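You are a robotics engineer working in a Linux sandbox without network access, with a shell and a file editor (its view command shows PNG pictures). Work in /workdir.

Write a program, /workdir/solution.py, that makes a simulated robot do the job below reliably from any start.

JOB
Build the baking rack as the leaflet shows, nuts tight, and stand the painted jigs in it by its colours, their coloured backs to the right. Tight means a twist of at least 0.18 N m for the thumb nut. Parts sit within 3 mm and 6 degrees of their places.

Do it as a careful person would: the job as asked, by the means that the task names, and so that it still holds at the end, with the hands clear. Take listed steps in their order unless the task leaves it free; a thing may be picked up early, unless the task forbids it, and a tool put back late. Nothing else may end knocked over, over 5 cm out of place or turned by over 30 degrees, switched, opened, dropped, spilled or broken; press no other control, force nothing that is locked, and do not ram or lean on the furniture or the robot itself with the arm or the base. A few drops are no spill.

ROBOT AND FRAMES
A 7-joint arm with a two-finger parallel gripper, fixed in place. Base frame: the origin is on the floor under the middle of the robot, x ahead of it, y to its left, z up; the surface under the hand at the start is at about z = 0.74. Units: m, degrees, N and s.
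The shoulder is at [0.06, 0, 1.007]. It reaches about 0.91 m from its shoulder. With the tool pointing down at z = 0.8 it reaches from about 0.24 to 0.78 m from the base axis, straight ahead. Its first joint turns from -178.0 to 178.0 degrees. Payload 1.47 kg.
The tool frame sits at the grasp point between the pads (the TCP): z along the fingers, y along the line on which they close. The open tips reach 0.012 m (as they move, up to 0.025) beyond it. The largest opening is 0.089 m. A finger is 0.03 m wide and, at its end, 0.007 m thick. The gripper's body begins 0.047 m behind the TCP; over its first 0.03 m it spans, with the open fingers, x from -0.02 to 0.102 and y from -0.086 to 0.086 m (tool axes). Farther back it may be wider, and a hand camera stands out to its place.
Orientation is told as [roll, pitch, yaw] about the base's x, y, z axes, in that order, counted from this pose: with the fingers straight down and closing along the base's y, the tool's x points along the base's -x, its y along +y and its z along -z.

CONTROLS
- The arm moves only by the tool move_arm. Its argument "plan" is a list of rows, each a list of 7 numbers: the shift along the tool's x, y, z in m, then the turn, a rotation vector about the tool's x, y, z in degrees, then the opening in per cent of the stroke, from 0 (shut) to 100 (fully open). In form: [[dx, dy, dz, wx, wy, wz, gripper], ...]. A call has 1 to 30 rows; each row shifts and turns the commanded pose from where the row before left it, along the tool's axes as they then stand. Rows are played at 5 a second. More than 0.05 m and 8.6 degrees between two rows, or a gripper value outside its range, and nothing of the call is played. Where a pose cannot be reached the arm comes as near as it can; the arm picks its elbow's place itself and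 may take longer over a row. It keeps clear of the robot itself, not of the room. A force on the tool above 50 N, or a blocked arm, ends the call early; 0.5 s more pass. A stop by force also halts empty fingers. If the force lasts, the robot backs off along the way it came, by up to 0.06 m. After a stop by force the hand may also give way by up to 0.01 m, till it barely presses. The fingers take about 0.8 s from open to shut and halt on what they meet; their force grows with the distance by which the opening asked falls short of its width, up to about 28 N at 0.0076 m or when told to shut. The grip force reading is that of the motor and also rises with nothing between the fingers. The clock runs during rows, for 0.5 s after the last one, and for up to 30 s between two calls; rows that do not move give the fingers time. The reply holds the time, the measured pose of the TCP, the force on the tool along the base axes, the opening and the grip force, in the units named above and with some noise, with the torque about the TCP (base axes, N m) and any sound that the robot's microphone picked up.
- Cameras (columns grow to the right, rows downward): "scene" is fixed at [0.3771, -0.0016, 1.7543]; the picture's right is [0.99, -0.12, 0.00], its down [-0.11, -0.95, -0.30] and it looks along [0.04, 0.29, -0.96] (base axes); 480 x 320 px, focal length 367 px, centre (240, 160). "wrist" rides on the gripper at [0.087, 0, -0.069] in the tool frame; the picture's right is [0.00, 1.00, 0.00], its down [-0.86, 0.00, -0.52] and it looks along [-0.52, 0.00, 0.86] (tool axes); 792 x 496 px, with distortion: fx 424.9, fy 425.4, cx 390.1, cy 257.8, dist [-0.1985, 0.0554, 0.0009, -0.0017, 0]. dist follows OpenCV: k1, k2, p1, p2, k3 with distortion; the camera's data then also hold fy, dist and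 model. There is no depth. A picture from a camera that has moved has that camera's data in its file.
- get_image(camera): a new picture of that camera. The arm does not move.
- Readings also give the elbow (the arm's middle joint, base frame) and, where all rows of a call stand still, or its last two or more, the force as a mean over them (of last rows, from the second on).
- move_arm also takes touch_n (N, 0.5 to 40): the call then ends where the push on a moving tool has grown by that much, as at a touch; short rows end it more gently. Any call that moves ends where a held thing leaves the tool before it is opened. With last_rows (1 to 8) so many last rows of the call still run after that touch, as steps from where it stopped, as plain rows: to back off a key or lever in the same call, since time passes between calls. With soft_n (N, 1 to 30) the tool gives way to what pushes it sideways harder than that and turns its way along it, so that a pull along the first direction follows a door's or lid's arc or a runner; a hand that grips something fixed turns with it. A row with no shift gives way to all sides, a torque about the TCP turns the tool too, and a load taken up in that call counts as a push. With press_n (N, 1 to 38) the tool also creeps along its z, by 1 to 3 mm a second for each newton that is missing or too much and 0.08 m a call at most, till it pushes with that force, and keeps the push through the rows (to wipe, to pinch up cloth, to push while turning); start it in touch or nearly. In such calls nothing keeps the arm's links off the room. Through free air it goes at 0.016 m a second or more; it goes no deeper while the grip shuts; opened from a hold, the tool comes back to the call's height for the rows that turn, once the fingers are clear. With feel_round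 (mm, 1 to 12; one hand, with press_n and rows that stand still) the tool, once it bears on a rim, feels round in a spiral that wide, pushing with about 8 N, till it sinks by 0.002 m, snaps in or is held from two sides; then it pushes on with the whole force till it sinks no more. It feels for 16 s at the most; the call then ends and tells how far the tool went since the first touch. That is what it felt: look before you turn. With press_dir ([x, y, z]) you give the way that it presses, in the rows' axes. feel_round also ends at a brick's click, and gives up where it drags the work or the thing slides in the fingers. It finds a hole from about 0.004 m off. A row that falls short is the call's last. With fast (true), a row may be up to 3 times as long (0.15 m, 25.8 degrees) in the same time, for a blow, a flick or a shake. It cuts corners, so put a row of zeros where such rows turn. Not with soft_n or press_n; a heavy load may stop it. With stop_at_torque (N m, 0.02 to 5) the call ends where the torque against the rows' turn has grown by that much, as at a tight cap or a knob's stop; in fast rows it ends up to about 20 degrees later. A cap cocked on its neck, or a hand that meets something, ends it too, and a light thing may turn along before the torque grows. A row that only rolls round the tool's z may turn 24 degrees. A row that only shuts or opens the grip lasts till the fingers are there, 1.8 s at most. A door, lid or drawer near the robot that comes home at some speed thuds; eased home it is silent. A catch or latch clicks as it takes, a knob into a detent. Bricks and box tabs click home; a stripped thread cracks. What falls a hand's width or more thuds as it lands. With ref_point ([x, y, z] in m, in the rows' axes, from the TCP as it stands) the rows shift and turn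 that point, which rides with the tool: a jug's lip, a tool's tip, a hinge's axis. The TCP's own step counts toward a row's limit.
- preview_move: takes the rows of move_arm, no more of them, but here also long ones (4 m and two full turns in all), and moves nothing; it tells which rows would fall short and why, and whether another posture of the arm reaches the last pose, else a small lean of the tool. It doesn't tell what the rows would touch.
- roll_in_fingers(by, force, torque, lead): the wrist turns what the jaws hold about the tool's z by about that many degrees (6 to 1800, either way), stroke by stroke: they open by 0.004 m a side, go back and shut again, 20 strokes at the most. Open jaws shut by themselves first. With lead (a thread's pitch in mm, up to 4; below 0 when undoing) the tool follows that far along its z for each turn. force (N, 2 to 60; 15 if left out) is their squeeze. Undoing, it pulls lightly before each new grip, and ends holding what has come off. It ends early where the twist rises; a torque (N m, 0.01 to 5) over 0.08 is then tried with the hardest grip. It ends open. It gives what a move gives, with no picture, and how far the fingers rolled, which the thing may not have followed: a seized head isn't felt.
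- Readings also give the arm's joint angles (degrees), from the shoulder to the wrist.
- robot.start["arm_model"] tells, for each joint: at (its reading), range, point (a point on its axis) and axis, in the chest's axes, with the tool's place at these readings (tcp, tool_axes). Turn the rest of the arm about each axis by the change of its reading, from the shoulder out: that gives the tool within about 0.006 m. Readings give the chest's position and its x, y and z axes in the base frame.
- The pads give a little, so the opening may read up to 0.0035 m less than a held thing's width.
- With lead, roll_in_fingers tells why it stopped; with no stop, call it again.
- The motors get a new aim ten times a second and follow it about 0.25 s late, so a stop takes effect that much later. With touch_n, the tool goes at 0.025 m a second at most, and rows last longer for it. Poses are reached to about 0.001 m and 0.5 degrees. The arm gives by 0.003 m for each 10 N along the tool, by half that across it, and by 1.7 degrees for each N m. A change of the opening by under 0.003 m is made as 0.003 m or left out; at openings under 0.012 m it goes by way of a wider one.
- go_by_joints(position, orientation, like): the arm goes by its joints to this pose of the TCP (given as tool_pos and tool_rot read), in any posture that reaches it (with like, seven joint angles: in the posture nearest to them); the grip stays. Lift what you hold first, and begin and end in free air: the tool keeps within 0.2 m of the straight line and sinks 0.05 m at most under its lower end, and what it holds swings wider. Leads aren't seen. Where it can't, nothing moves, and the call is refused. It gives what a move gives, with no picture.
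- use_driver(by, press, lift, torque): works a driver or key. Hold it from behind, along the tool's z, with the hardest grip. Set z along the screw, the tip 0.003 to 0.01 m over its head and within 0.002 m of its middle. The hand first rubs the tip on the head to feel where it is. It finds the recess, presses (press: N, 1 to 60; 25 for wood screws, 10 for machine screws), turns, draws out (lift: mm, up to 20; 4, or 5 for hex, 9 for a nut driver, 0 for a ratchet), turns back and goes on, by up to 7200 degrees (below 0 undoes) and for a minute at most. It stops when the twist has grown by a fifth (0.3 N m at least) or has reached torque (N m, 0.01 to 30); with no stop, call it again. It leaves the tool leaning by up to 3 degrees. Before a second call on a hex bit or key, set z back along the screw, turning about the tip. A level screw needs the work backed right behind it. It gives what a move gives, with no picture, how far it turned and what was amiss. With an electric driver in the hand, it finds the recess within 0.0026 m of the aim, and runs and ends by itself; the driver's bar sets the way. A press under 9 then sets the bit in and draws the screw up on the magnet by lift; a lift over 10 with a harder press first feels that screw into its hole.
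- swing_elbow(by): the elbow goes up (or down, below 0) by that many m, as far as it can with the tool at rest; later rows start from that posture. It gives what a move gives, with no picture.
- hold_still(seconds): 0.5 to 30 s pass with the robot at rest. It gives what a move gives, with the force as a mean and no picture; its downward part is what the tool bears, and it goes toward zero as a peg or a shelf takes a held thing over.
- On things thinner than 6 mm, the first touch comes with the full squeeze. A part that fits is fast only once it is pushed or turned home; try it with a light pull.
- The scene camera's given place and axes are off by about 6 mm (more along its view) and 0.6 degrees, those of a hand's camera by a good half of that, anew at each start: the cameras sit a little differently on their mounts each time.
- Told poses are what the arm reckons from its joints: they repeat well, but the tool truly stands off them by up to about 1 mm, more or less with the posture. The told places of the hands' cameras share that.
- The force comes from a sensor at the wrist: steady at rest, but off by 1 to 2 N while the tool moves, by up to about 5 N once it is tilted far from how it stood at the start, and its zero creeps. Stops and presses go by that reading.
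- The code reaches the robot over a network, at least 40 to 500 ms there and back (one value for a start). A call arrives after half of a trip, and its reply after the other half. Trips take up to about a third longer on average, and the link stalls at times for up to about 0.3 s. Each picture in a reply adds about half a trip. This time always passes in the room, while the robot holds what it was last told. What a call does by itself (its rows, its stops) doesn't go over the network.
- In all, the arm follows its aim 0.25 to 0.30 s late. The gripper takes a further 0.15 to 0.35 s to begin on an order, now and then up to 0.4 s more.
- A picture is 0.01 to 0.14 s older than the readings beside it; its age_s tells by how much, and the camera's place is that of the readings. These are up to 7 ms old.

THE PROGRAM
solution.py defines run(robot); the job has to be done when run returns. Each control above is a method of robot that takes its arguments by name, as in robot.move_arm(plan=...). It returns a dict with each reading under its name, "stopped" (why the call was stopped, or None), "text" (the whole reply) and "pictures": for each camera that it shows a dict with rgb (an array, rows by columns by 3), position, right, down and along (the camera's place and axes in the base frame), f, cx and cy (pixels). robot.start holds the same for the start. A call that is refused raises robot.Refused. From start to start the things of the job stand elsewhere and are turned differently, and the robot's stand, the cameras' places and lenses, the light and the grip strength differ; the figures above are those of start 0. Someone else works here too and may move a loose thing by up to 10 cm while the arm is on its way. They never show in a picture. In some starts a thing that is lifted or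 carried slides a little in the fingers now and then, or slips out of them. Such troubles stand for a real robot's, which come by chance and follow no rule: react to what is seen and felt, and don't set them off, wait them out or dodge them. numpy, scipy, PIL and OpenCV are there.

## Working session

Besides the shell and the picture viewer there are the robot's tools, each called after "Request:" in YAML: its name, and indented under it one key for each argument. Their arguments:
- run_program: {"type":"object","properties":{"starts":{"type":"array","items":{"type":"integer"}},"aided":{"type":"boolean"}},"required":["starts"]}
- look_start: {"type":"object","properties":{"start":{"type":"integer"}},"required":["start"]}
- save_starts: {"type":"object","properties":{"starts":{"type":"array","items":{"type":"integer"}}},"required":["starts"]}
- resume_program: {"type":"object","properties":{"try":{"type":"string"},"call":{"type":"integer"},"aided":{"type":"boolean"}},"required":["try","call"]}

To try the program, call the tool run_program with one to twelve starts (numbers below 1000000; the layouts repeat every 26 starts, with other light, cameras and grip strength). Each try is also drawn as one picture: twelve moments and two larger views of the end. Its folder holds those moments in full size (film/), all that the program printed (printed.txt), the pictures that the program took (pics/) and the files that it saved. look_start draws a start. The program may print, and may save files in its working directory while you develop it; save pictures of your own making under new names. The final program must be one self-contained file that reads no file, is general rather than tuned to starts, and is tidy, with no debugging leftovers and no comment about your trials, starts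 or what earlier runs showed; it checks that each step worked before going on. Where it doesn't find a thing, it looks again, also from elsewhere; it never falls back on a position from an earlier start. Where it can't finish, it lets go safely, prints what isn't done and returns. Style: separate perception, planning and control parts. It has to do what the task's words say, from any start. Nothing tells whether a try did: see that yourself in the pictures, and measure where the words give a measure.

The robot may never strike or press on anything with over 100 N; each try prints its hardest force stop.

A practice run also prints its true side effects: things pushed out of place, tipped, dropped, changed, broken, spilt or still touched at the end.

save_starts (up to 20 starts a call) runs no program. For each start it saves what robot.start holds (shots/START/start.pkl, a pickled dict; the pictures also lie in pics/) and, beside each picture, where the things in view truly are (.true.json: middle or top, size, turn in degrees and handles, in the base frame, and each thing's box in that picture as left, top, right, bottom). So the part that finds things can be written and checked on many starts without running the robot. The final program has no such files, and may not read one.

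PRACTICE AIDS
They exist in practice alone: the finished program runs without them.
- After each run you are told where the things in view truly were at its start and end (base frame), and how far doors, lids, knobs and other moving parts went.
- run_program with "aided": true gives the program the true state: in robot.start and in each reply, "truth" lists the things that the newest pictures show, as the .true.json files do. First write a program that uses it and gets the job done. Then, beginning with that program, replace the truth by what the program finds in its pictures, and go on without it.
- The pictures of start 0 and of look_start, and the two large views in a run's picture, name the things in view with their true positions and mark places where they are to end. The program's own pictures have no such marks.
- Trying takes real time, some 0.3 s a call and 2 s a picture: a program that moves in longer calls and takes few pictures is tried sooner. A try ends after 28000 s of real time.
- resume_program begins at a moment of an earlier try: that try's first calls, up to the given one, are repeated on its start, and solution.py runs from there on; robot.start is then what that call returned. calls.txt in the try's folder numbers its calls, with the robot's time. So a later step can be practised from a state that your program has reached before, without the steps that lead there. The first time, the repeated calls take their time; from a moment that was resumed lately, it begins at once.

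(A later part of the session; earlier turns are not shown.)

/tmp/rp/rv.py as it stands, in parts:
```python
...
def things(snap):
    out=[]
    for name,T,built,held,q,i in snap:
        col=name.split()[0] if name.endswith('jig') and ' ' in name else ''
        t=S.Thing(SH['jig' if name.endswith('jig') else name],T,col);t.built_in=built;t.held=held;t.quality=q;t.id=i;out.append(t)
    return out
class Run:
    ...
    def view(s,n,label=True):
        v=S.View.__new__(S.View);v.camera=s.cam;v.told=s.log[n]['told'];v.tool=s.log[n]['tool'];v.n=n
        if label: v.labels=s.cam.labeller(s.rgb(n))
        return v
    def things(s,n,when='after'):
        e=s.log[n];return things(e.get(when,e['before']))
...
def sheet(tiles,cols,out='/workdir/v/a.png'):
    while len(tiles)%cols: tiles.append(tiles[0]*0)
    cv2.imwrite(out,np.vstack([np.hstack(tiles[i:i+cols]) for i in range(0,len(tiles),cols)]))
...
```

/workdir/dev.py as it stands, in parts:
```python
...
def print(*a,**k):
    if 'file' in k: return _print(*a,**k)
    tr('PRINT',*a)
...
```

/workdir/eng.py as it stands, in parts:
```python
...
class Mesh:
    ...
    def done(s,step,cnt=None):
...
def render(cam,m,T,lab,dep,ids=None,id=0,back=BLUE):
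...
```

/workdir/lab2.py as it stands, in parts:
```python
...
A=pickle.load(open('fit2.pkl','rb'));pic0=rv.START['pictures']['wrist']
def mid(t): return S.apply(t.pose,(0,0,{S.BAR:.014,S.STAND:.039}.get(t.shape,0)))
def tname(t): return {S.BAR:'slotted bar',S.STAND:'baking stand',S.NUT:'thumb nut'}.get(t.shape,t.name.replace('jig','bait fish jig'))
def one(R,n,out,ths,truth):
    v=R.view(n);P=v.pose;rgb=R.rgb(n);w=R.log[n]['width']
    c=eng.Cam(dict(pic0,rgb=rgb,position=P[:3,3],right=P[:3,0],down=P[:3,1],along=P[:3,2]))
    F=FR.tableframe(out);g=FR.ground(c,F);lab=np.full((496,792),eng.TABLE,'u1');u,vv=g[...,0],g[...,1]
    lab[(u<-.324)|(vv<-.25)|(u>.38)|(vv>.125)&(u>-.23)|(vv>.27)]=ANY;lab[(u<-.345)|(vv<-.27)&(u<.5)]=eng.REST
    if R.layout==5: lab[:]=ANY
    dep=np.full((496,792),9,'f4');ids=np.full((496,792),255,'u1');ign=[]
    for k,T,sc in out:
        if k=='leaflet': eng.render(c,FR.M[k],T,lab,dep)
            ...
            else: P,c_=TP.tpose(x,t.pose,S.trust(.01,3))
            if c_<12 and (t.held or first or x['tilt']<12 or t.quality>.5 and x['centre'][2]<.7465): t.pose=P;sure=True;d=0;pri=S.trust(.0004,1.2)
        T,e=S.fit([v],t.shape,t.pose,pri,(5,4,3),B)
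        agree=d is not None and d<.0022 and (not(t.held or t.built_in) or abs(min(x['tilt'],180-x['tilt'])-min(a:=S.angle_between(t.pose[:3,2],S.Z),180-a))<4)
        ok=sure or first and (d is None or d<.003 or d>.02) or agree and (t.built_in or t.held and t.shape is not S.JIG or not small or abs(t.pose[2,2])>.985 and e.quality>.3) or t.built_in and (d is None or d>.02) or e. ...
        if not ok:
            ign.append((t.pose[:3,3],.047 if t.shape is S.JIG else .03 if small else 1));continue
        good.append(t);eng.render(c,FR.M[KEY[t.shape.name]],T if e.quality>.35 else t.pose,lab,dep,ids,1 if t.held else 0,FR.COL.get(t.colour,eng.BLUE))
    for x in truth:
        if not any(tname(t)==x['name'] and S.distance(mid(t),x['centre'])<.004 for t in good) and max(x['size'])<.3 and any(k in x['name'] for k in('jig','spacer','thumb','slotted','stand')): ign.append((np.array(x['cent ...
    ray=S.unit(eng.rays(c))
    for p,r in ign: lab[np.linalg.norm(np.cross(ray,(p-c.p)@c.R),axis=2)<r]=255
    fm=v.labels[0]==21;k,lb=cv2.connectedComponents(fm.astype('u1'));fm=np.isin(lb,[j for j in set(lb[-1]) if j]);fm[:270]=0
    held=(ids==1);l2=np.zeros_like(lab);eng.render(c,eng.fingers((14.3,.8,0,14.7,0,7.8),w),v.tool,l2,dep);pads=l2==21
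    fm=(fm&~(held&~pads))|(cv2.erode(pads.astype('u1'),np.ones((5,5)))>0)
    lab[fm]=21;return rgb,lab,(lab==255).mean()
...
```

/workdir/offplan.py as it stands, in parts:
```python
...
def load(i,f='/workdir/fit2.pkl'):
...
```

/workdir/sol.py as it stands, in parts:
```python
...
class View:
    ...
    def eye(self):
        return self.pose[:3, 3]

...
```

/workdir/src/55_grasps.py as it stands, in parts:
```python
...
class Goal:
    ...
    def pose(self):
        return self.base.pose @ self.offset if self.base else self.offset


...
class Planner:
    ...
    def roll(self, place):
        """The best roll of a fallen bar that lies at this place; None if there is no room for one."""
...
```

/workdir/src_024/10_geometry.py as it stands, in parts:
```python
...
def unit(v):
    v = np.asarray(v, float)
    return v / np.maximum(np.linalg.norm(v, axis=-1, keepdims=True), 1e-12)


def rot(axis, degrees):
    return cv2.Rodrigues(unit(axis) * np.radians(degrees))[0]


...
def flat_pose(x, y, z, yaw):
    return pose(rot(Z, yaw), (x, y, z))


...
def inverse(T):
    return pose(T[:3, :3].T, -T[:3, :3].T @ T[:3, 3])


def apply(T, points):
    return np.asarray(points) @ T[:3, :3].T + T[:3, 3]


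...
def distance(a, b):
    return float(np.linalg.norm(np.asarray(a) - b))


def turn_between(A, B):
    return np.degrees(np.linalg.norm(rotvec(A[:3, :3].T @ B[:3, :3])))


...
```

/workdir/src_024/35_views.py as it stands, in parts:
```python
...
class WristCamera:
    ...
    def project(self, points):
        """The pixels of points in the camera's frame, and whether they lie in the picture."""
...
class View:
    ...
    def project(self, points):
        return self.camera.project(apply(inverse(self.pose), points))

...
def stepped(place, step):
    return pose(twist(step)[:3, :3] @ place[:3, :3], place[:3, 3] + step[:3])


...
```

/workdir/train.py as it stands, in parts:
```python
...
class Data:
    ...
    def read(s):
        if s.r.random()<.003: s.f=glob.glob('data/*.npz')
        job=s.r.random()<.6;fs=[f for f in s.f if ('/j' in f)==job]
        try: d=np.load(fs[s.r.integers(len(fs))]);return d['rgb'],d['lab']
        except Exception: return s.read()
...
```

View /workdir/v/a.png

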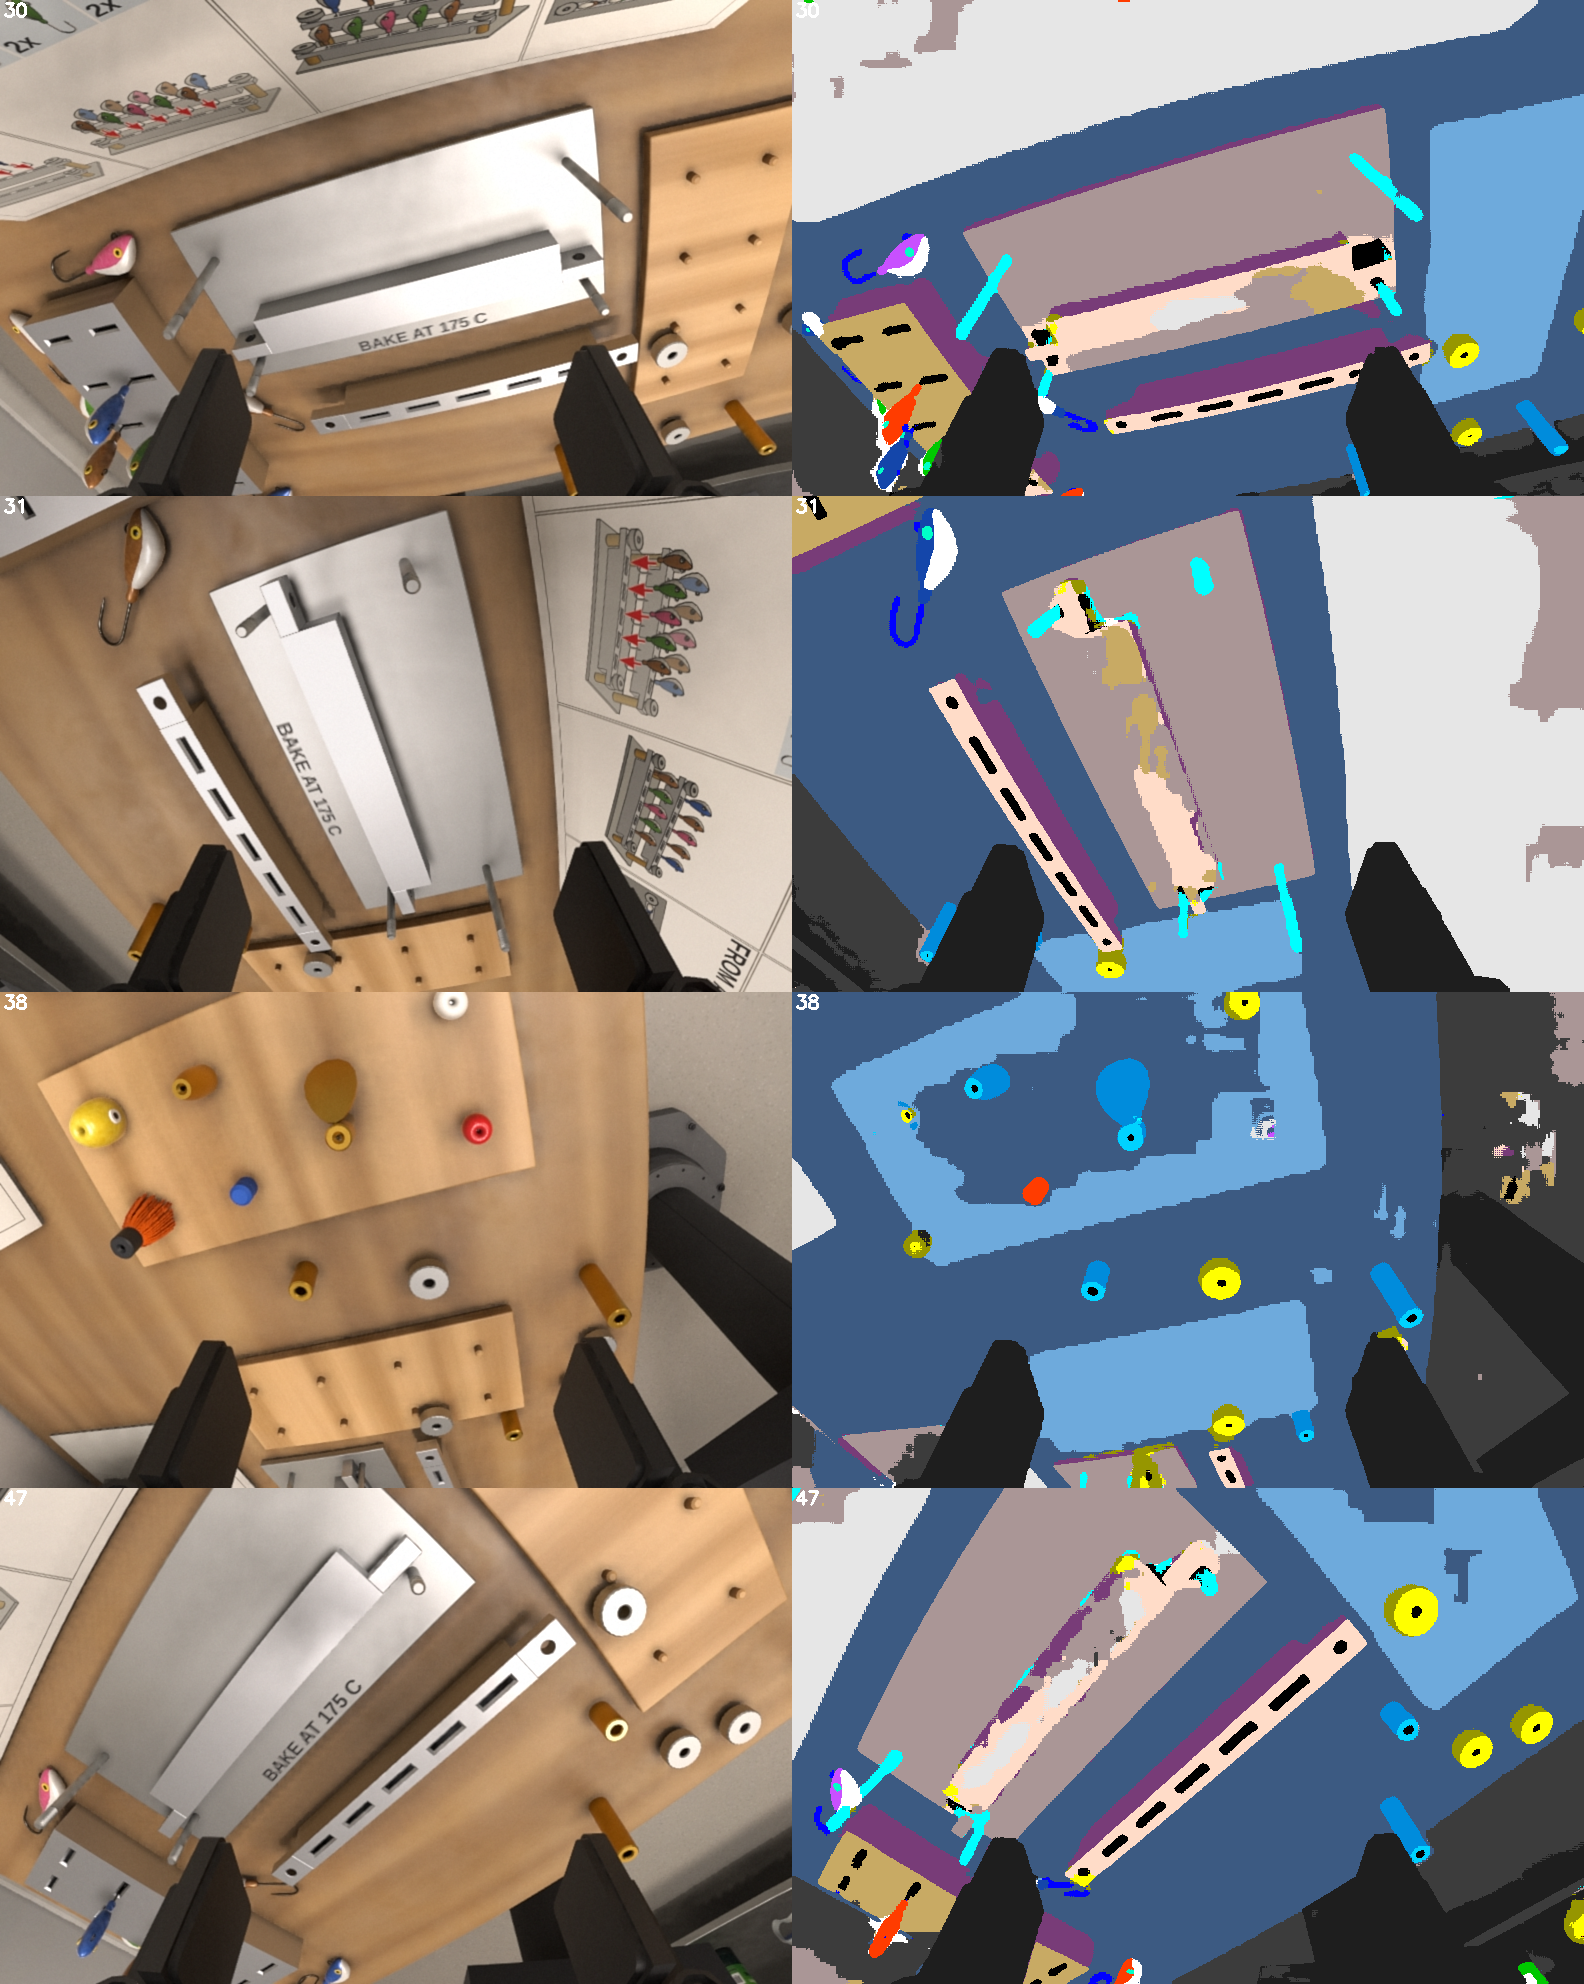

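```bash
cd /workdir; sed -n 60,140p eng.py | grep -n -A28 "^def render"; grep -n "^M" -A3 fitrest.py; ls runs | grep -E '^02[2-5]'; for d in runs/02[0-4]_*; do n=$(grep -c "fallen bar" $d/trace.txt); m=$(grep -c "the bar slipped" $d/trace.txt); [ $n -gt 0 -o $m -gt 0 ] && echo $d $n $m; done; grep -n "^def find_large" -A32 src/40_search.py
```

```text
022_start104
022_start105
022_start107
022_start108
022_start109
022_start113
022_start114
022_start117
022_start118
022_start120
022_start121
022_start122
023_start132
023_start136
023_start137
023_start138
023_start141
023_start142
023_start145
023_start149
023_start150
023_start152
023_start153
023_start155
024_start132
024_start136
024_start137
024_start138
024_start141
024_start142
024_start145
024_start149
024_start153
024_start155
024_start21
024_start24
025_start132
025_start136
025_start137
025_start138
025_start141
025_start142
025_start145
025_start149
025_start153
025_start155
025_start21
025_start24
runs/020_start59 0 2
runs/020_start63 0 2
runs/022_start122 2 0
runs/023_start141 0 2
runs/023_start145 34 0
runs/024_start153 20 0
runs/024_start155 8 0
runs/024_start24 16 0
58:def find_large(views, shape, table, centre, radius, tries=2):
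59-    """The places of this shape on the table within `radius` of `centre`, the likeliest first."""
60-    labels, height, length, width = TOPS[shape]
61-    against = TABLE | FLOOR | PAPER if labels == WOOD else -1     # the boards are crowded with things
62-    plan = PlanMap(views, labels, table + height, centre, radius + length / 2, against)
63-    found = []
64-    for _ in range(tries):
65-        top, score = plan.take_rectangle(length, width)
66-        if score < 0.2:
67-            break
68-        foot = shifted(top, -height * Z)
69-        turns = (0, 180) if shape in (STAND, LEAFLET, FALLEN_BAR) else (0,) if shape is BAR else (90,)
70-        lead = -0.02 * Y if shape is LEAFLET else np.zeros(3)
71-        fits = [fit(views, shape, foot @ pose(rot(Z, turn)) @ pose(p=lead), LEVEL, (16, 10, 6, 4, 3))
72-                for turn in turns]
73-        place, evidence = max(fits, key=lambda result: result[1].support)
74-        if distance(place[:2, 3], centre[:2]) < radius:
75-            found.append((score + evidence.quality, Thing(shape, place, views=views[:1], quality=evidence.quality)))
76-    return [thing for _, thing in sorted(found, key=lambda pair: -pair[0])]
77-
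78-
79-def match_faces(views, shape, turns, places, blocks):
80-    """For many poses at once: how much of the surface falls on pixels with its labels."""
81-    points = np.einsum("nij,kj->nki", turns, shape.marks) + places[:, None]
82-    normals = np.einsum("nij,kj->nki", turns, shape.mark_normals)
83-    scores = np.zeros(len(turns))
84-    for view in views:
85-        if view.unhidden(places[:1], blocks)[1][0]:
86-            pixels, seen = view.project(points)
87-            labels = view.label_at(pixels)
88-            worth = np.select([labels & shape.mark_labels != 0, labels & (shape.body | FINGER) != 0],
89-                              [1, 0.1], -1)
90-            facing = np.maximum(normals @ unit(view.eye - places[0]), 0)
```

```bash
cd /workdir; grep -n -A26 "^def render" eng.py; grep -n "M=" fitrest.py; grep -n -B1 -A12 "^TOPS" src/40_search.py; cat src/35_views.py | sed -n 60,240p; python - <<'E'
import rv,numpy as np,glob
for d in sorted(glob.glob('runs/02[2-5]_*')):
    r=d[6:8]+'_'+d.split('start')[1]
    try: R=rv.Run(r)
    except Exception as e: continue
    c={}
    for n,e in enumerate(R.log):
        for u in e['truth'] or []:
            if 'slotted' in u['name'] and u['tilt']>12: c.setdefault((tuple(u['centre']),u['yaw'],u['tilt'],tuple(u['foot_top_z'])),[]).append(n)
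    c={k:len(v) for k,v in c.items() if len(v)>3}
    if c: print(r,[(k[0][2],k[2],k[3],v) for k,v in c.items()])
E
```

```text
192:def render(cam,m,T,lab,dep,ids=None,id=0,back=BLUE):
193-    ray=rays(cam);F=(apply(T,np.array(m.F))-cam.p)@cam.R;N=np.cross(F[:,2]-F[:,0],F[:,3]-F[:,1]);d=(N*F.mean(1)).sum(1)
194-    t=np.linspace(0,1,12)[:-1,None,None,None];E=(F*(1-t)+np.roll(F,-1,1)*t).transpose(1,0,2,3).reshape(len(F),-1,3)
195-    uv=cam.project(E@cam.R.T+cam.p);out=(E[...,2]<.01)|(np.linalg.norm(E[...,:2],axis=2)>1.6*E[...,2]);big=np.ptp(F,axis=1).max(1)>.1
196-    C=np.cross(F,np.roll(F,-1,1)).astype('f4')
197-    for k in np.where((d<0)&(big|~out.all(1)))[0]:
198-        if out[k].any() and big[k]: x0,y0,x1,y1=0,0,792,496
199-        else:
200-            q=uv[k][~out[k]];x0,y0=np.maximum(np.floor(q.min(0)-1).astype(int),0);x1,y1=np.minimum(np.ceil(q.max(0)+2).astype(int),(792,496))
201-        if x1<=x0 or y1<=y0: continue
202-        r=ray[y0:y1,x0:x1];s=r@np.vstack([C[k],N[k]]).T.astype('f4');z=d[k]/np.minimum(s[...,4],-1e-20)
203-        ok=(s[...,:4]<=1e-12).all(2)&(z<dep[y0:y1,x0:x1])&(s[...,4]<0)
204-        dep[y0:y1,x0:x1][ok]=z[ok];lab[y0:y1,x0:x1][ok]=back if m.L[k]==BACK else m.L[k]
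205-        if ids is not None: ids[y0:y1,x0:x1][ok]=id
206-    for w in m.wires:
207-        w=np.array(w)*MM;P=apply(T,np.vstack([np.linspace(a,b,14) for a,b in zip(w,w[1:])]));Xc=(P-cam.p)@cam.R
208-        for (u,v),(x,y,z) in zip(cam.project(P),Xc):
209-            if z<.03 or np.hypot(x,y)>1.6*z or not(4<u<787 and 4<v<491): continue
210-            r=max(.8,.0007*425/z);x0,y0=int(u)-3,int(v)-3;yy,xx=np.mgrid[y0:y0+8,x0:x0+8];ok=((xx-u)**2+(yy-v)**2<r*r)&(z-.0007<dep[y0:y0+8,x0:x0+8])
211-            dep[y0:y0+8,x0:x0+8][ok]=z-.0007;lab[y0:y0+8,x0:x0+8][ok]=WIRE
212-            if ids is not None: ids[y0:y0+8,x0:x0+8][ok]=id
51-# The labels, height, length and width of the top by which a large thing is found.
52:TOPS = {STAND: (PLATE | STUD, 0.008, 0.25, 0.125), BAR: (BAR_TOP | HOLE, 0.028, 0.236, 0.018),
53-        HOLDER: (HOLDER_TOP | HOLE, 0.03, 0.22, 0.086), PEG_BOARD: (WOOD, 0.012, 0.229, 0.106),
54-        OTHER_BOARD: (WOOD, 0.012, 0.251, 0.128), LEAFLET: (PAPER, 0.005, 0.42, 0.04),
55-        FALLEN_BAR: (BRIGHT_METAL | PLATE, 0.018, 0.19, 0.028)}
56-
57-
58-def find_large(views, shape, table, centre, radius, tries=2):
59-    """The places of this shape on the table within `radius` of `centre`, the likeliest first."""
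60-    labels, height, length, width = TOPS[shape]
61-    against = TABLE | FLOOR | PAPER if labels == WOOD else -1     # the boards are crowded with things
62-    plan = PlanMap(views, labels, table + height, centre, radius + length / 2, against)
63-    found = []
64-    for _ in range(tries):
        return self.told @ self.camera.correction

    @property
    def eye(self):
        return self.pose[:3, 3]

    def project(self, points):
        return self.camera.project(apply(inverse(self.pose), points))

    def region(self, labels):
        """Where the picture shows one of the labels."""
        return ((labels >> np.arange(32)) & 1).astype(np.uint8)[self.labels[0]]

    def label_at(self, pixels):
        column, row = np.moveaxis(np.clip(pixels + 0.5, 0, self.camera.size - 1).astype(int), -1, 0)
        return 1 << self.labels[0][row, column].astype(int)

    def belief(self, labels, pixels):
        """How likely it is that these places, between pixels too, show one of the labels."""
        pixels = np.clip(pixels, 0, self.camera.size - 1.001)
        corner = pixels.astype(int)
        part, total = pixels - corner, 0
        for i, j in itertools.product((0, 1), repeat=2):
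            first, second, share = self.labels[:, corner[..., 1] + j, corner[..., 0] + i]
            value = ((labels >> first) & 1) * share + ((labels >> second) & 1) * (255 - share)
            total = total + value * np.abs((1 - i - part[..., 0]) * (1 - j - part[..., 1]))
        return total / 255

    def unhidden(self, points, blocks=None):
        """The pixels of the points, and which of them neither a block nor a finger hides."""
        pixels, seen = self.project(points)
        seen &= self.label_at(pixels) != FINGER
        if blocks and seen.any():
            seen[seen] = ~blocks.hide(self.eye, points[seen])
        return pixels, seen


class Blocks:
    """The solid cores of some things, which hide what lies behind them."""

    def __init__(self, things):
        boxes = [(thing.pose @ place, half) for thing in things for place, half in thing.shape.boxes]
        places = np.reshape([place for place, _ in boxes], (-1, 4, 4))
        self.axes, self.centres = places[:, :3, :3], places[:, :3, 3]
        self.halves = np.reshape([half for _, half in boxes], (-1, 3)) - MM

    def hide(self, eye, points):
        rays, offsets = points - eye, self.centres - eye
        aim, ranges = unit(rays.mean(axis=0)), np.linalg.norm(offsets, axis=1)
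        cone = np.arccos(np.clip(unit(rays) @ aim, -1, 1)).max()
        spans = np.linalg.norm(self.halves, axis=1) / ranges
        near = (spans > 0.9) | (np.arccos(np.clip(unit(offsets) @ aim, -1, 1)) < cone + 1.3 * spans)
        steps = rays @ self.axes[near] + 1e-12
        middles, halves = offsets[near, None] @ self.axes[near], self.halves[near, None]
        low, high = (middles - halves) / steps, (middles + halves) / steps
        enter, leave = np.minimum(low, high).max(axis=2), np.maximum(low, high).min(axis=2)
        return ((enter < leave) & (enter < 1) & (leave > 0)).any(axis=0)


@dataclass
class Evidence:
    """How the edges in the pictures bear on a pose."""
    normal: np.ndarray = field(default_factory=lambda: np.zeros((6, 6)))    # of least squares
    pull: np.ndarray = field(default_factory=lambda: np.zeros(6))
    seen: float = 0                               # edge samples in plain view
    support: float = 0                            # those that were found, less those refuted

    def __add__(self, other):
        return Evidence(self.normal + other.normal, self.pull + other.pull, self.seen + other.seen,
                        self.support + other.support)

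    @property
    def quality(self):
        return self.support / (self.seen + 5)


def gather_evidence(view, shape, place, reach, blocks=None, pivot=None):
    """Looks for each edge of the shape up to `reach` pixels to either side of its place."""
    pivot = place[:3, 3] if pivot is None else pivot
    points, tangents, inward, labels = shape.outline(apply(inverse(place), view.eye), place[2, :3])
    points, tangents, inward = apply(place, points), tangents @ place[:3, :3].T, inward @ place[:3, :3].T
    if shape is OPEN_FINGERS:
        pixels, seen = view.project(points)
    else:
        pixels, seen = view.unhidden(points, blocks)
    if not seen.any():
        return Evidence()
    points, pixels, labels = points[seen], pixels[seen], labels[seen]
    nudges = np.stack([tangents[seen], inward[seen], *np.tile(np.eye(3)[:, None], (1, len(points), 1))])
    moves = (view.project(points + 1e-5 * nudges)[0] - pixels) / 1e-5
    outward = unit(moves[0] @ np.array([[0, 1], [-1, 0]]))
    outward *= np.where((outward * moves[1]).sum(axis=1) > 0, -1, 1)[:, None]

    steps = np.arange(-reach - 2, reach + 3)
    bloom = OUTLINE_BLOOM * (labels == shape.body) * (shape in SMALL_PARTS)
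    line = pixels[:, None] + outward[:, None] * (steps + bloom[:, None])[..., None]
    belief = view.belief(labels[:, None], line)
    signal = np.where((labels == WIRE)[:, None], 3 * np.gradient(belief, axis=1), 2 * belief - 1)
    before, after = signal[:, 1:-2], signal[:, 2:-1]
    strength = np.minimum(np.maximum(before, signal[:, :-3]), -np.minimum(after, signal[:, 3:]))
    crossing = (before > 0) & (after <= 0) & (strength > 0.2)
    if shape is not OPEN_FINGERS:
        crossing &= view.label_at(line[:, 3:]) != FINGER
    offsets = np.where(crossing, steps[1:-2] + before / np.maximum(before - after, 1e-6), 1e3)
    nearest = np.arange(len(points)), np.abs(offsets).argmin(axis=1)
    offset, strength = offsets[nearest], np.clip(strength[nearest], 0, 1) * crossing[nearest]

    slope = (moves[2:] * outward).sum(axis=2).T
    jacobian = np.hstack([slope, np.cross(points - pivot, slope)])
    weight = 0.2 * strength / (1 + (3 * offset / reach) ** 2) ** 2
    found = np.abs(offset) < np.maximum(1.3, 0.6 * MM * np.linalg.norm(slope, axis=1))
    refuted = ~found & (belief[:, reach] < 0.5) & (labels != WIRE)
    return Evidence(jacobian.T @ (jacobian * weight[:, None]), jacobian.T @ (weight * offset),
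                    len(points), found.sum() - 0.5 * refuted.sum())


def trust(shift, turn, axes=np.eye(3)):
    """The weight of a belief about a pose that is good to these spreads along and about the axes."""
    spreads = np.concatenate([np.broadcast_to(shift, 3), np.radians(np.broadcast_to(turn, 3))])
    both = np.kron(np.eye(2), axes)
    return both @ np.diag(spreads ** -2.0) @ both.T


def offset_between(place, origin):
    return np.concatenate([place[:3, 3] - origin[:3, 3], rotvec(place[:3, :3] @ origin[:3, :3].T)])


def stepped(place, step):
    return pose(twist(step)[:3, :3] @ place[:3, :3], place[:3, 3] + step[:3])


LOOSELY = trust(8 * MM, 20)
SAME_HEIGHT = trust((8 * MM, 8 * MM, 0.3 * MM), (2, 2, 20))
LEVEL = trust((15 * MM, 15 * MM, 1.5 * MM), (0.2, 0.2, 10))


def fit(views, shape, start, prior=LOOSELY, reaches=(8, 6, 4, 3, 3), blocks=None, riders=()):
    """The pose near `start` at which the shape's edges meet those in the views, and the evidence.

    `riders` are further shapes that move with it, each with its pose in the frame of the first."""
    place, evidence = start, Evidence()
    for reach in reaches:
        evidence = sum((gather_evidence(view, member, place @ offset, reach, blocks, place[:3, 3])
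                        for view in views for member, offset in ((shape, np.eye(4)), *riders)), Evidence())
        pull = evidence.pull - prior @ offset_between(place, start)
        place = stepped(place, np.linalg.solve(evidence.normal + prior, pull))
    return place, evidence


def calibrate(camera, views, things, reaches):
    """Finds how the camera truly sits on the hand, from the open fingers and from large things."""
    starts, size = [thing.pose for thing in things], 6 + 6 * len(things)
    mount_prior = trust(10 * MM, 0.6 if things else 0.01)
    for reach in reaches:
        normal, pull = np.zeros((size, size)), np.zeros(size)
        normal[:6, :6] = mount_prior
        pull[:6] = -mount_prior @ offset_between(camera.correction, np.eye(4))
        for view in views:
            sights = [(OPEN_FINGERS, view.tool, 0)]
            sights += [(thing.shape, thing.pose, 6 + 6 * k) for k, thing in enumerate(things)]
            for shape, place, column in sights:
                evidence = gather_evidence(view, shape, place, reach)
                axes = view.told[:3, :3]
                effect = np.zeros((6, size))      # on the thing's place as the camera sees it
                effect[:, :6] = -np.kron(np.eye(2), axes)
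                effect[:3, 3:6] = -np.cross(axes.T, place[:3, 3] - view.eye).T
                if column:
                    effect[:, column:column + 6] = np.eye(6)
                share = 1 if column else 1 / len(views)
                normal += share * effect.T @ evidence.normal @ effect
                pull += share * effect.T @ evidence.pull
        for k, (thing, start) in enumerate(zip(things, starts)):
            span = slice(6 + 6 * k, 12 + 6 * k)
            normal[span, span] += LEVEL
            pull[span] -= LEVEL @ offset_between(thing.pose, start)
        step = np.linalg.solve(normal, pull).reshape(-1, 6)
        camera.correction = stepped(camera.correction, step[0])
        for thing, own in zip(things, step[1:]):
            thing.pose = stepped(thing.pose, own)


23_141 [(0.757, 90, (0.748, 0.766), 23), (0.757, 90, (0.748, 0.766), 98)]
23_145 [(0.749, 90, (0.74, 0.758), 17), (0.749, 90, (0.74, 0.758), 16), (0.749, 90, (0.74, 0.758), 17), (0.749, 90, (0.74, 0.758), 16), (0.749, 90, (0.74, 0.758), 17), (0.749, 90, (0.74, 0.758), 16), (0.749, 90, (0.74, 0.758), 17), (0.749, 90, (0.74, 0.758), 17), (0.749, 90, (0.74, 0.758), 16), (0.749, 90, (0.74, 0.758), 16), (0.749, 90, (0.74, 0.758), 16), (0.749, 90, (0.74, 0.758), 17), (0.749, 90, (0.74, 0.758), 16), (0.749, 90, (0.74, 0.758), 17), (0.749, 90, (0.74, 0.758), 16), (0.749, 90, (0.74, 0.758), 16), (0.749, 90, (0.74, 0.758), 16), (0.749, 90, (0.74, 0.758), 17), (0.749, 90, (0.74, 0.758), 16), (0.749, 90, (0.74, 0.758), 17)]
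24_153 [(0.749, 90, (0.74, 0.758), 10), (0.749, 90, (0.74, 0.758), 22)]
24_155 [(0.749, 90, (0.74, 0.758), 5), (0.749, 90, (0.74, 0.758), 5), (0.749, 90, (0.74, 0.758), 5)]
24_24 [(0.749, 90, (0.74, 0.758), 5), (0.749, 90, (0.74, 0.758), 4), (0.749, 90, (0.74, 0.758), 5), (0.749, 90, (0.74, 0.758), 9)]
25_132 [(0.757, 90, (0.748, 0.766), 32), (0.753, 70, (0.74, 0.767), 15)]
25_136 [(0.764, 50, (0.748, 0.78), 52), (0.749, 90, (0.74, 0.758), 17), (0.749, 90, (0.74, 0.758), 4)]
25_137 [(0.757, 90, (0.748, 0.766), 45)]
25_138 [(0.749, 90, (0.74, 0.758), 5), (0.749, 90, (0.74, 0.758), 4), (0.757, 90, (0.748, 0.766), 20)]
25_141 [(0.757, 90, (0.748, 0.766), 49)]
25_142 [(0.749, 90, (0.74, 0.758), 4), (0.749, 90, (0.74, 0.758), 5), (0.749, 90, (0.74, 0.758), 4), (0.749, 90, (0.74, 0.758), 4), (0.757, 90, (0.748, 0.766), 25), (0.754, 65, (0.74, 0.768), 8)]
25_145 [(0.749, 90, (0.74, 0.758), 5), (0.749, 90, (0.74, 0.758), 4), (0.749, 90, (0.74, 0.758), 5), (0.749, 90, (0.74, 0.758), 5), (0.749, 90, (0.74, 0.758), 4), (0.757, 90, (0.748, 0.766), 14)]
25_149 [(0.749, 90, (0.74, 0.758), 5), (0.749, 90, (0.74, 0.758), 4), (0.749, 90, (0.74, 0.758), 5), (0.757, 90, (0.748, 0.766), 17)]
25_153 [(0.749, 90, (0.74, 0.758), 5), (0.749, 90, (0.74, 0.758), 4), (0.749, 90, (0.74, 0.758), 5), (0.757, 90, (0.748, 0.766), 16)]
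25_155 [(0.749, 90, (0.74, 0.758), 22), (0.755, 55, (0.74, 0.771), 18), (0.749, 90, (0.74, 0.758), 13), (0.762, 92, (0.74, 0.784), 6)]
25_21 [(0.757, 90, (0.748, 0.766), 48), (0.749, 90, (0.74, 0.758), 17), (0.749, 90, (0.74, 0.758), 4)]
25_24 [(0.749, 90, (0.74, 0.758), 4), (0.749, 90, (0.74, 0.758), 5), (0.749, 90, (0.74, 0.758), 4), (0.749, 90, (0.74, 0.758), 4), (0.757, 90, (0.748, 0.766), 9)]
```

```bash
cd /workdir; python - <<'E'
s=open('lab2.py').read()
s=s.replace("def one(R,n,out,ths,truth):","def one(R,n,out,ths,truth,extra=()):")
s=s.replace("    for x in truth:\n        if not any(","    for m,T in extra: eng.render(c,m,T,lab,dep)\n    for x in truth:\n        if not x.get('done') and not any(")
open('lab2.py','w').write(s)
E
cat > lab3.py <<'E'
"""lab3.py RUN... : labels for pictures with a fallen bar -> data/fRUN_n.npz"""
from lab2 import *
import copy
B=eng.bar().done(2)
def mesh(T):
    m=copy.copy(B);F=np.array(B.F);N=S.unit(np.cross(F[:,2]-F[:,0],F[:,3]-F[:,1]))@T[:3,:3].T
    m.L=[l if l==eng.HOLE else eng.BAR if n[2]>.5 else eng.FLANK for l,n in zip(B.L,N)];return m
def bpose(u,s,x): return S.stepped(S.flat_pose(*u['centre'],u['yaw']),np.r_[x[:3]*1e-3,0,0,np.radians(x[3])])@S.pose(S.rot(S.X,s*u['tilt']))@S.pose(p=-.014*S.Z)
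def score(T,VG):
    tot=n=0
    for v,G in VG:
        e=S.apply(S.inverse(T),v.eye);f=((B.N*S.unit(e-B.P)[:,None]).sum(2)>.05).any(1)&((np.abs((B.N[:,0]*B.N[:,1]).sum(1))<.5)|(B.lab[:,0]!=B.lab[:,1]))
        p=S.apply(T,B.P[f]);px,ok=v.project(p);q=v.project(p+1e-4*B.T[f]@T[:3,:3].T)[0];t=S.unit(q-px)[ok];px=px[ok].astype('f4')
        if len(px)<5: continue
        g=cv2.remap(G,px[None,:,0],px[None,:,1],cv2.INTER_LINEAR)[0];tot+=np.tanh(np.abs(g[:,0]*t[:,1]-g[:,1]*t[:,0])/.03).sum();n+=len(px)
    return tot/(n+20)
def refine(R,u,ns):
    ns=sorted(ns,key=lambda n:S.distance(R.view(n,False).eye,u['centre'])+(not R.view(n,False).project(np.array([u['centre']]))[1][0]))[:6];VG=[]
    for n in ns:
        a=cv2.GaussianBlur(np.log(R.rgb(n).astype('f4').mean(2)+16),(0,0),.9);VG.append((R.view(n,False),np.dstack(np.gradient(a)[::-1]).astype('f4')))
    res=[]
    for s in(1,-1):
        f=lambda x:score(bpose(u,s,x),VG)-.004*(x**2/[.5,.5,.2,.15]).sum();x=np.zeros(4);b=f(x)
        for st in(.5,.5,.25,.25,.12):
            for k in range(4):
                for d in(1,-1):
                    y=x+d*st*np.eye(4)[k]*(.5 if k==3 else 1)
                    if (c:=f(y))>b: x,b=y,c
        res.append((b,s,x))
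    res.sort(key=lambda r:-r[0]);print('  ',R.d[-12:],u['centre'],u['tilt'],len(ns),round(res[0][0],2),round(res[1][0],2),res[0][2],flush=True)
    return bpose(u,*res[0][1:]) if res[0][0]>res[1][0]+.04 else None
def go(r):
    R=rv.Run(r);R.new=True;R.layout=int(R.d.split('start')[1])%26;out=A[R.layout or 100];N=min(len(R.log),len(R.files));c={}
    key=lambda u:(tuple(u['centre']),u['yaw'],u['tilt'])
    for n in range(N):
        for u in R.log[n]['truth'] or []:
            z=np.ptp(u['foot_top_z'])*1e3 if 'slotted' in u['name'] else 0;a=np.radians(u.get('tilt',0))
            if z and u['tilt']>40 and z<28*abs(np.cos(a))+18*np.sin(a)+2: c.setdefault(key(u),(u,[]))[1].append(n)
    P={k:refine(R,u,ns) for k,(u,ns) in list(c.items())[:9] if len(ns)>2};keep=[];k=0
    for n in range(N):
        e=R.log[n];tr=[dict(u) for u in e['truth'] or []];ex=[];v=R.view(n,False)
        for u in tr:
            if 'slotted' in u['name'] and P.get(key(u)) is not None: u['done']=1;ex.append((mesh(P[key(u)]),P[key(u)]))
        if not any(v.project(S.apply(T,B.P))[1].mean()>.25 for m,T in ex): continue
        if any(S.distance(e['tool'][:3,3],R.log[m]['tool'][:3,3])<.02 and S.turn_between(e['tool'],R.log[m]['tool'])<10 and key2==[key(u) for u in tr if u.get('done')] for m,key2 in keep): continue
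        keep.append((n,[key(u) for u in tr if u.get('done')]))
        ths=[t for t in R.things(n) if t.shape not in S.BARS or t.shape is S.BAR and any('slotted' in u['name'] and u['tilt']<5 and S.distance(mid(t),u['centre'])<.004 for u in tr)]
        rgb,lab,f=one(R,n,out,ths,tr,ex)
        if f<.6: np.savez_compressed(f'data/f{r}_{n}.npz',rgb=rgb,lab=lab);k+=1
    print(r,N,len(keep),k,flush=True)
if __name__=='__main__':
    import multiprocessing as mp;mp.Pool(2).map(go,sys.argv[1:],1)
E
time python lab3.py 25_141 25_136 2>&1 | tail -20
cat > dv.py <<'E'
import sys,glob,cv2,numpy as np,rv,vis
fs=sorted(glob.glob(sys.argv[1]));fs=[fs[i] for i in np.random.default_rng(int(sys.argv[3]) if len(sys.argv)>3 else 0).choice(len(fs),int(sys.argv[2]),False)];T=[]
PAL=np.zeros((256,3),'u1');PAL[:len(vis.PAL)]=vis.PAL;PAL[255]=(255,0,255)
for f in fs:
    d=np.load(f);im=d['rgb'][...,::-1].copy();lab=d['lab'];e=(lab!=np.roll(lab,1,0))|(lab!=np.roll(lab,1,1));o=(im*.7+.3*PAL[lab][...,::-1]).astype('u1');o[e]=(0,255,0);cv2.putText(o,f[5:],(3,16),0,.6,(255,255,255),2);T.append(o)
rv.sheet(T,2)
E
python dv.py 'data/f25*' 6
```

```text
   025_start141 [0.559, 0.388, 0.757] 90 6 0.66 0.54 [ 0.25 -1.   -0.5   0.19]
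   025_start136 [0.581, 0.304, 0.764] 50 6 0.75 0.32 [-0.12  1.   -0.12 -0.06]
   025_start136 [0.521, 0.211, 0.749] 90 6 0.71 0.53 [ 0.    0.63 -0.25  0.  ]
   025_start136 [0.544, 0.087, 0.749] 90 4 0.64 0.55 [ 0.25   0.88  -0.38  -0.125]
25_141 79 32 22
25_136 78 46 43
real	0m50.301s
user	1m24.897s
sys	0m2.857s
```

View /workdir/v/a.png

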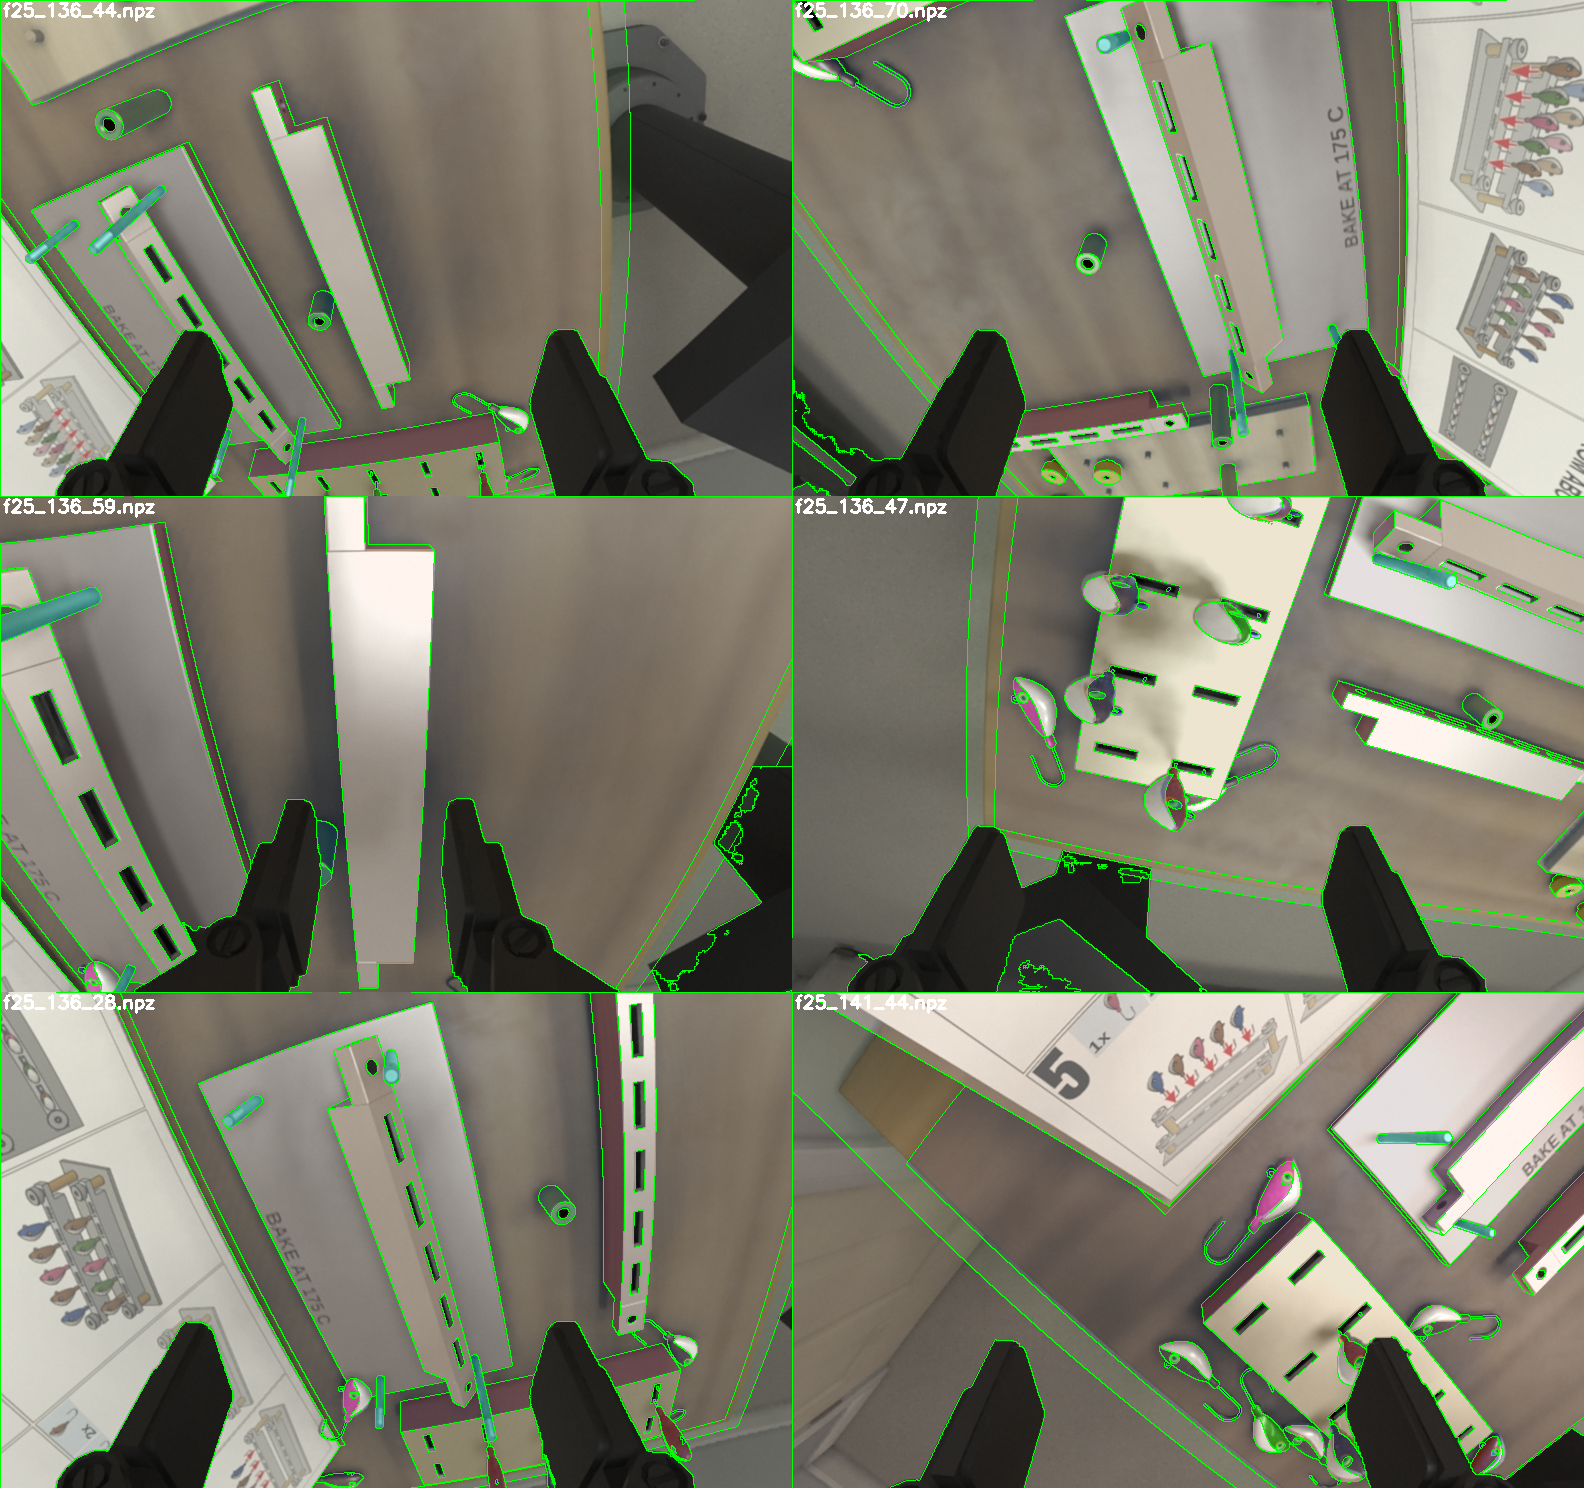

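```bash
cd /workdir; ls -la net*.pkl *.log 2>/dev/null; tail -n 4 *.log 2>/dev/null | tail -30; ls data | cut -c1 | sort | uniq -c; df -h . | tail -1
```

```text
-rw-r--r-- 1 agent agent    187 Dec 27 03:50 lab.log
-rw-r--r-- 1 agent agent  21699 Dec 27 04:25 mem.log
-rw-r--r-- 1 agent agent 193565 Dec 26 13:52 net0.pkl
-rw-r--r-- 1 agent agent 193565 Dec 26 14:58 net1.pkl
-rw-r--r-- 1 agent agent 193565 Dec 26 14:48 net1a.pkl
-rw-r--r-- 1 agent agent 193565 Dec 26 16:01 net2.pkl
-rw-r--r-- 1 agent agent 308169 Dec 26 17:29 net2w.pkl
-rw-r--r-- 1 agent agent 308169 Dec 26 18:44 net3.pkl
-rw-r--r-- 1 agent agent 308169 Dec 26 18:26 net3a.pkl
-rw-r--r-- 1 agent agent 520858 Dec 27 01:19 net4.pkl
-rw-r--r-- 1 agent agent 520858 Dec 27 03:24 netA.pkl
-rw-r--r-- 1 agent agent   3421 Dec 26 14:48 off1.log
-rw-r--r-- 1 agent agent   6669 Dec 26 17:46 off2.log
-rw-r--r-- 1 agent agent   1450 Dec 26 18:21 off3.log
-rw-r--r-- 1 agent agent    444 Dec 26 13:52 train0.log
-rw-r--r-- 1 agent agent    667 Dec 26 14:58 train1.log
-rw-r--r-- 1 agent agent    507 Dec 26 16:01 train2.log
-rw-r--r-- 1 agent agent    335 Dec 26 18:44 train3.log
-rw-r--r-- 1 agent agent   1323 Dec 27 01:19 train4.log

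==> train0.log <==
15933 0.85 0.6573 3.09
16868 0.9 0.6578 4.78
17733 0.95 0.6389 1.61
done 18542 0.60351783

==> train1.log <==
18549 0.9 0.5315 0.97
19308 0.93 0.5187 1.12
19994 0.97 0.521 0.78
done 20581 0.5295249

==> train2.log <==
13384 0.89 0.503 4.1
14023 0.93 0.4839 2.9
14732 0.98 0.4811 3.46
done 15116 0.46722993

==> train3.log <==
13510 0.8 0.7338 5.88
13724 0.87 0.7161 1.42
14162 0.93 0.719 1.55
done 14892 0.6580884

==> train4.log <==
311868 0.95 0.4939 1.44
320595 0.97 0.4783 2.06
129830
done 330001.0 0.45397326
    227 1
    129 2
     10 3
     20 4
     19 5
     19 6
     20 7
     19 8
     19 9
     65 f
   3378 j
/dev/vda        252G   14G   68G  17% /
```

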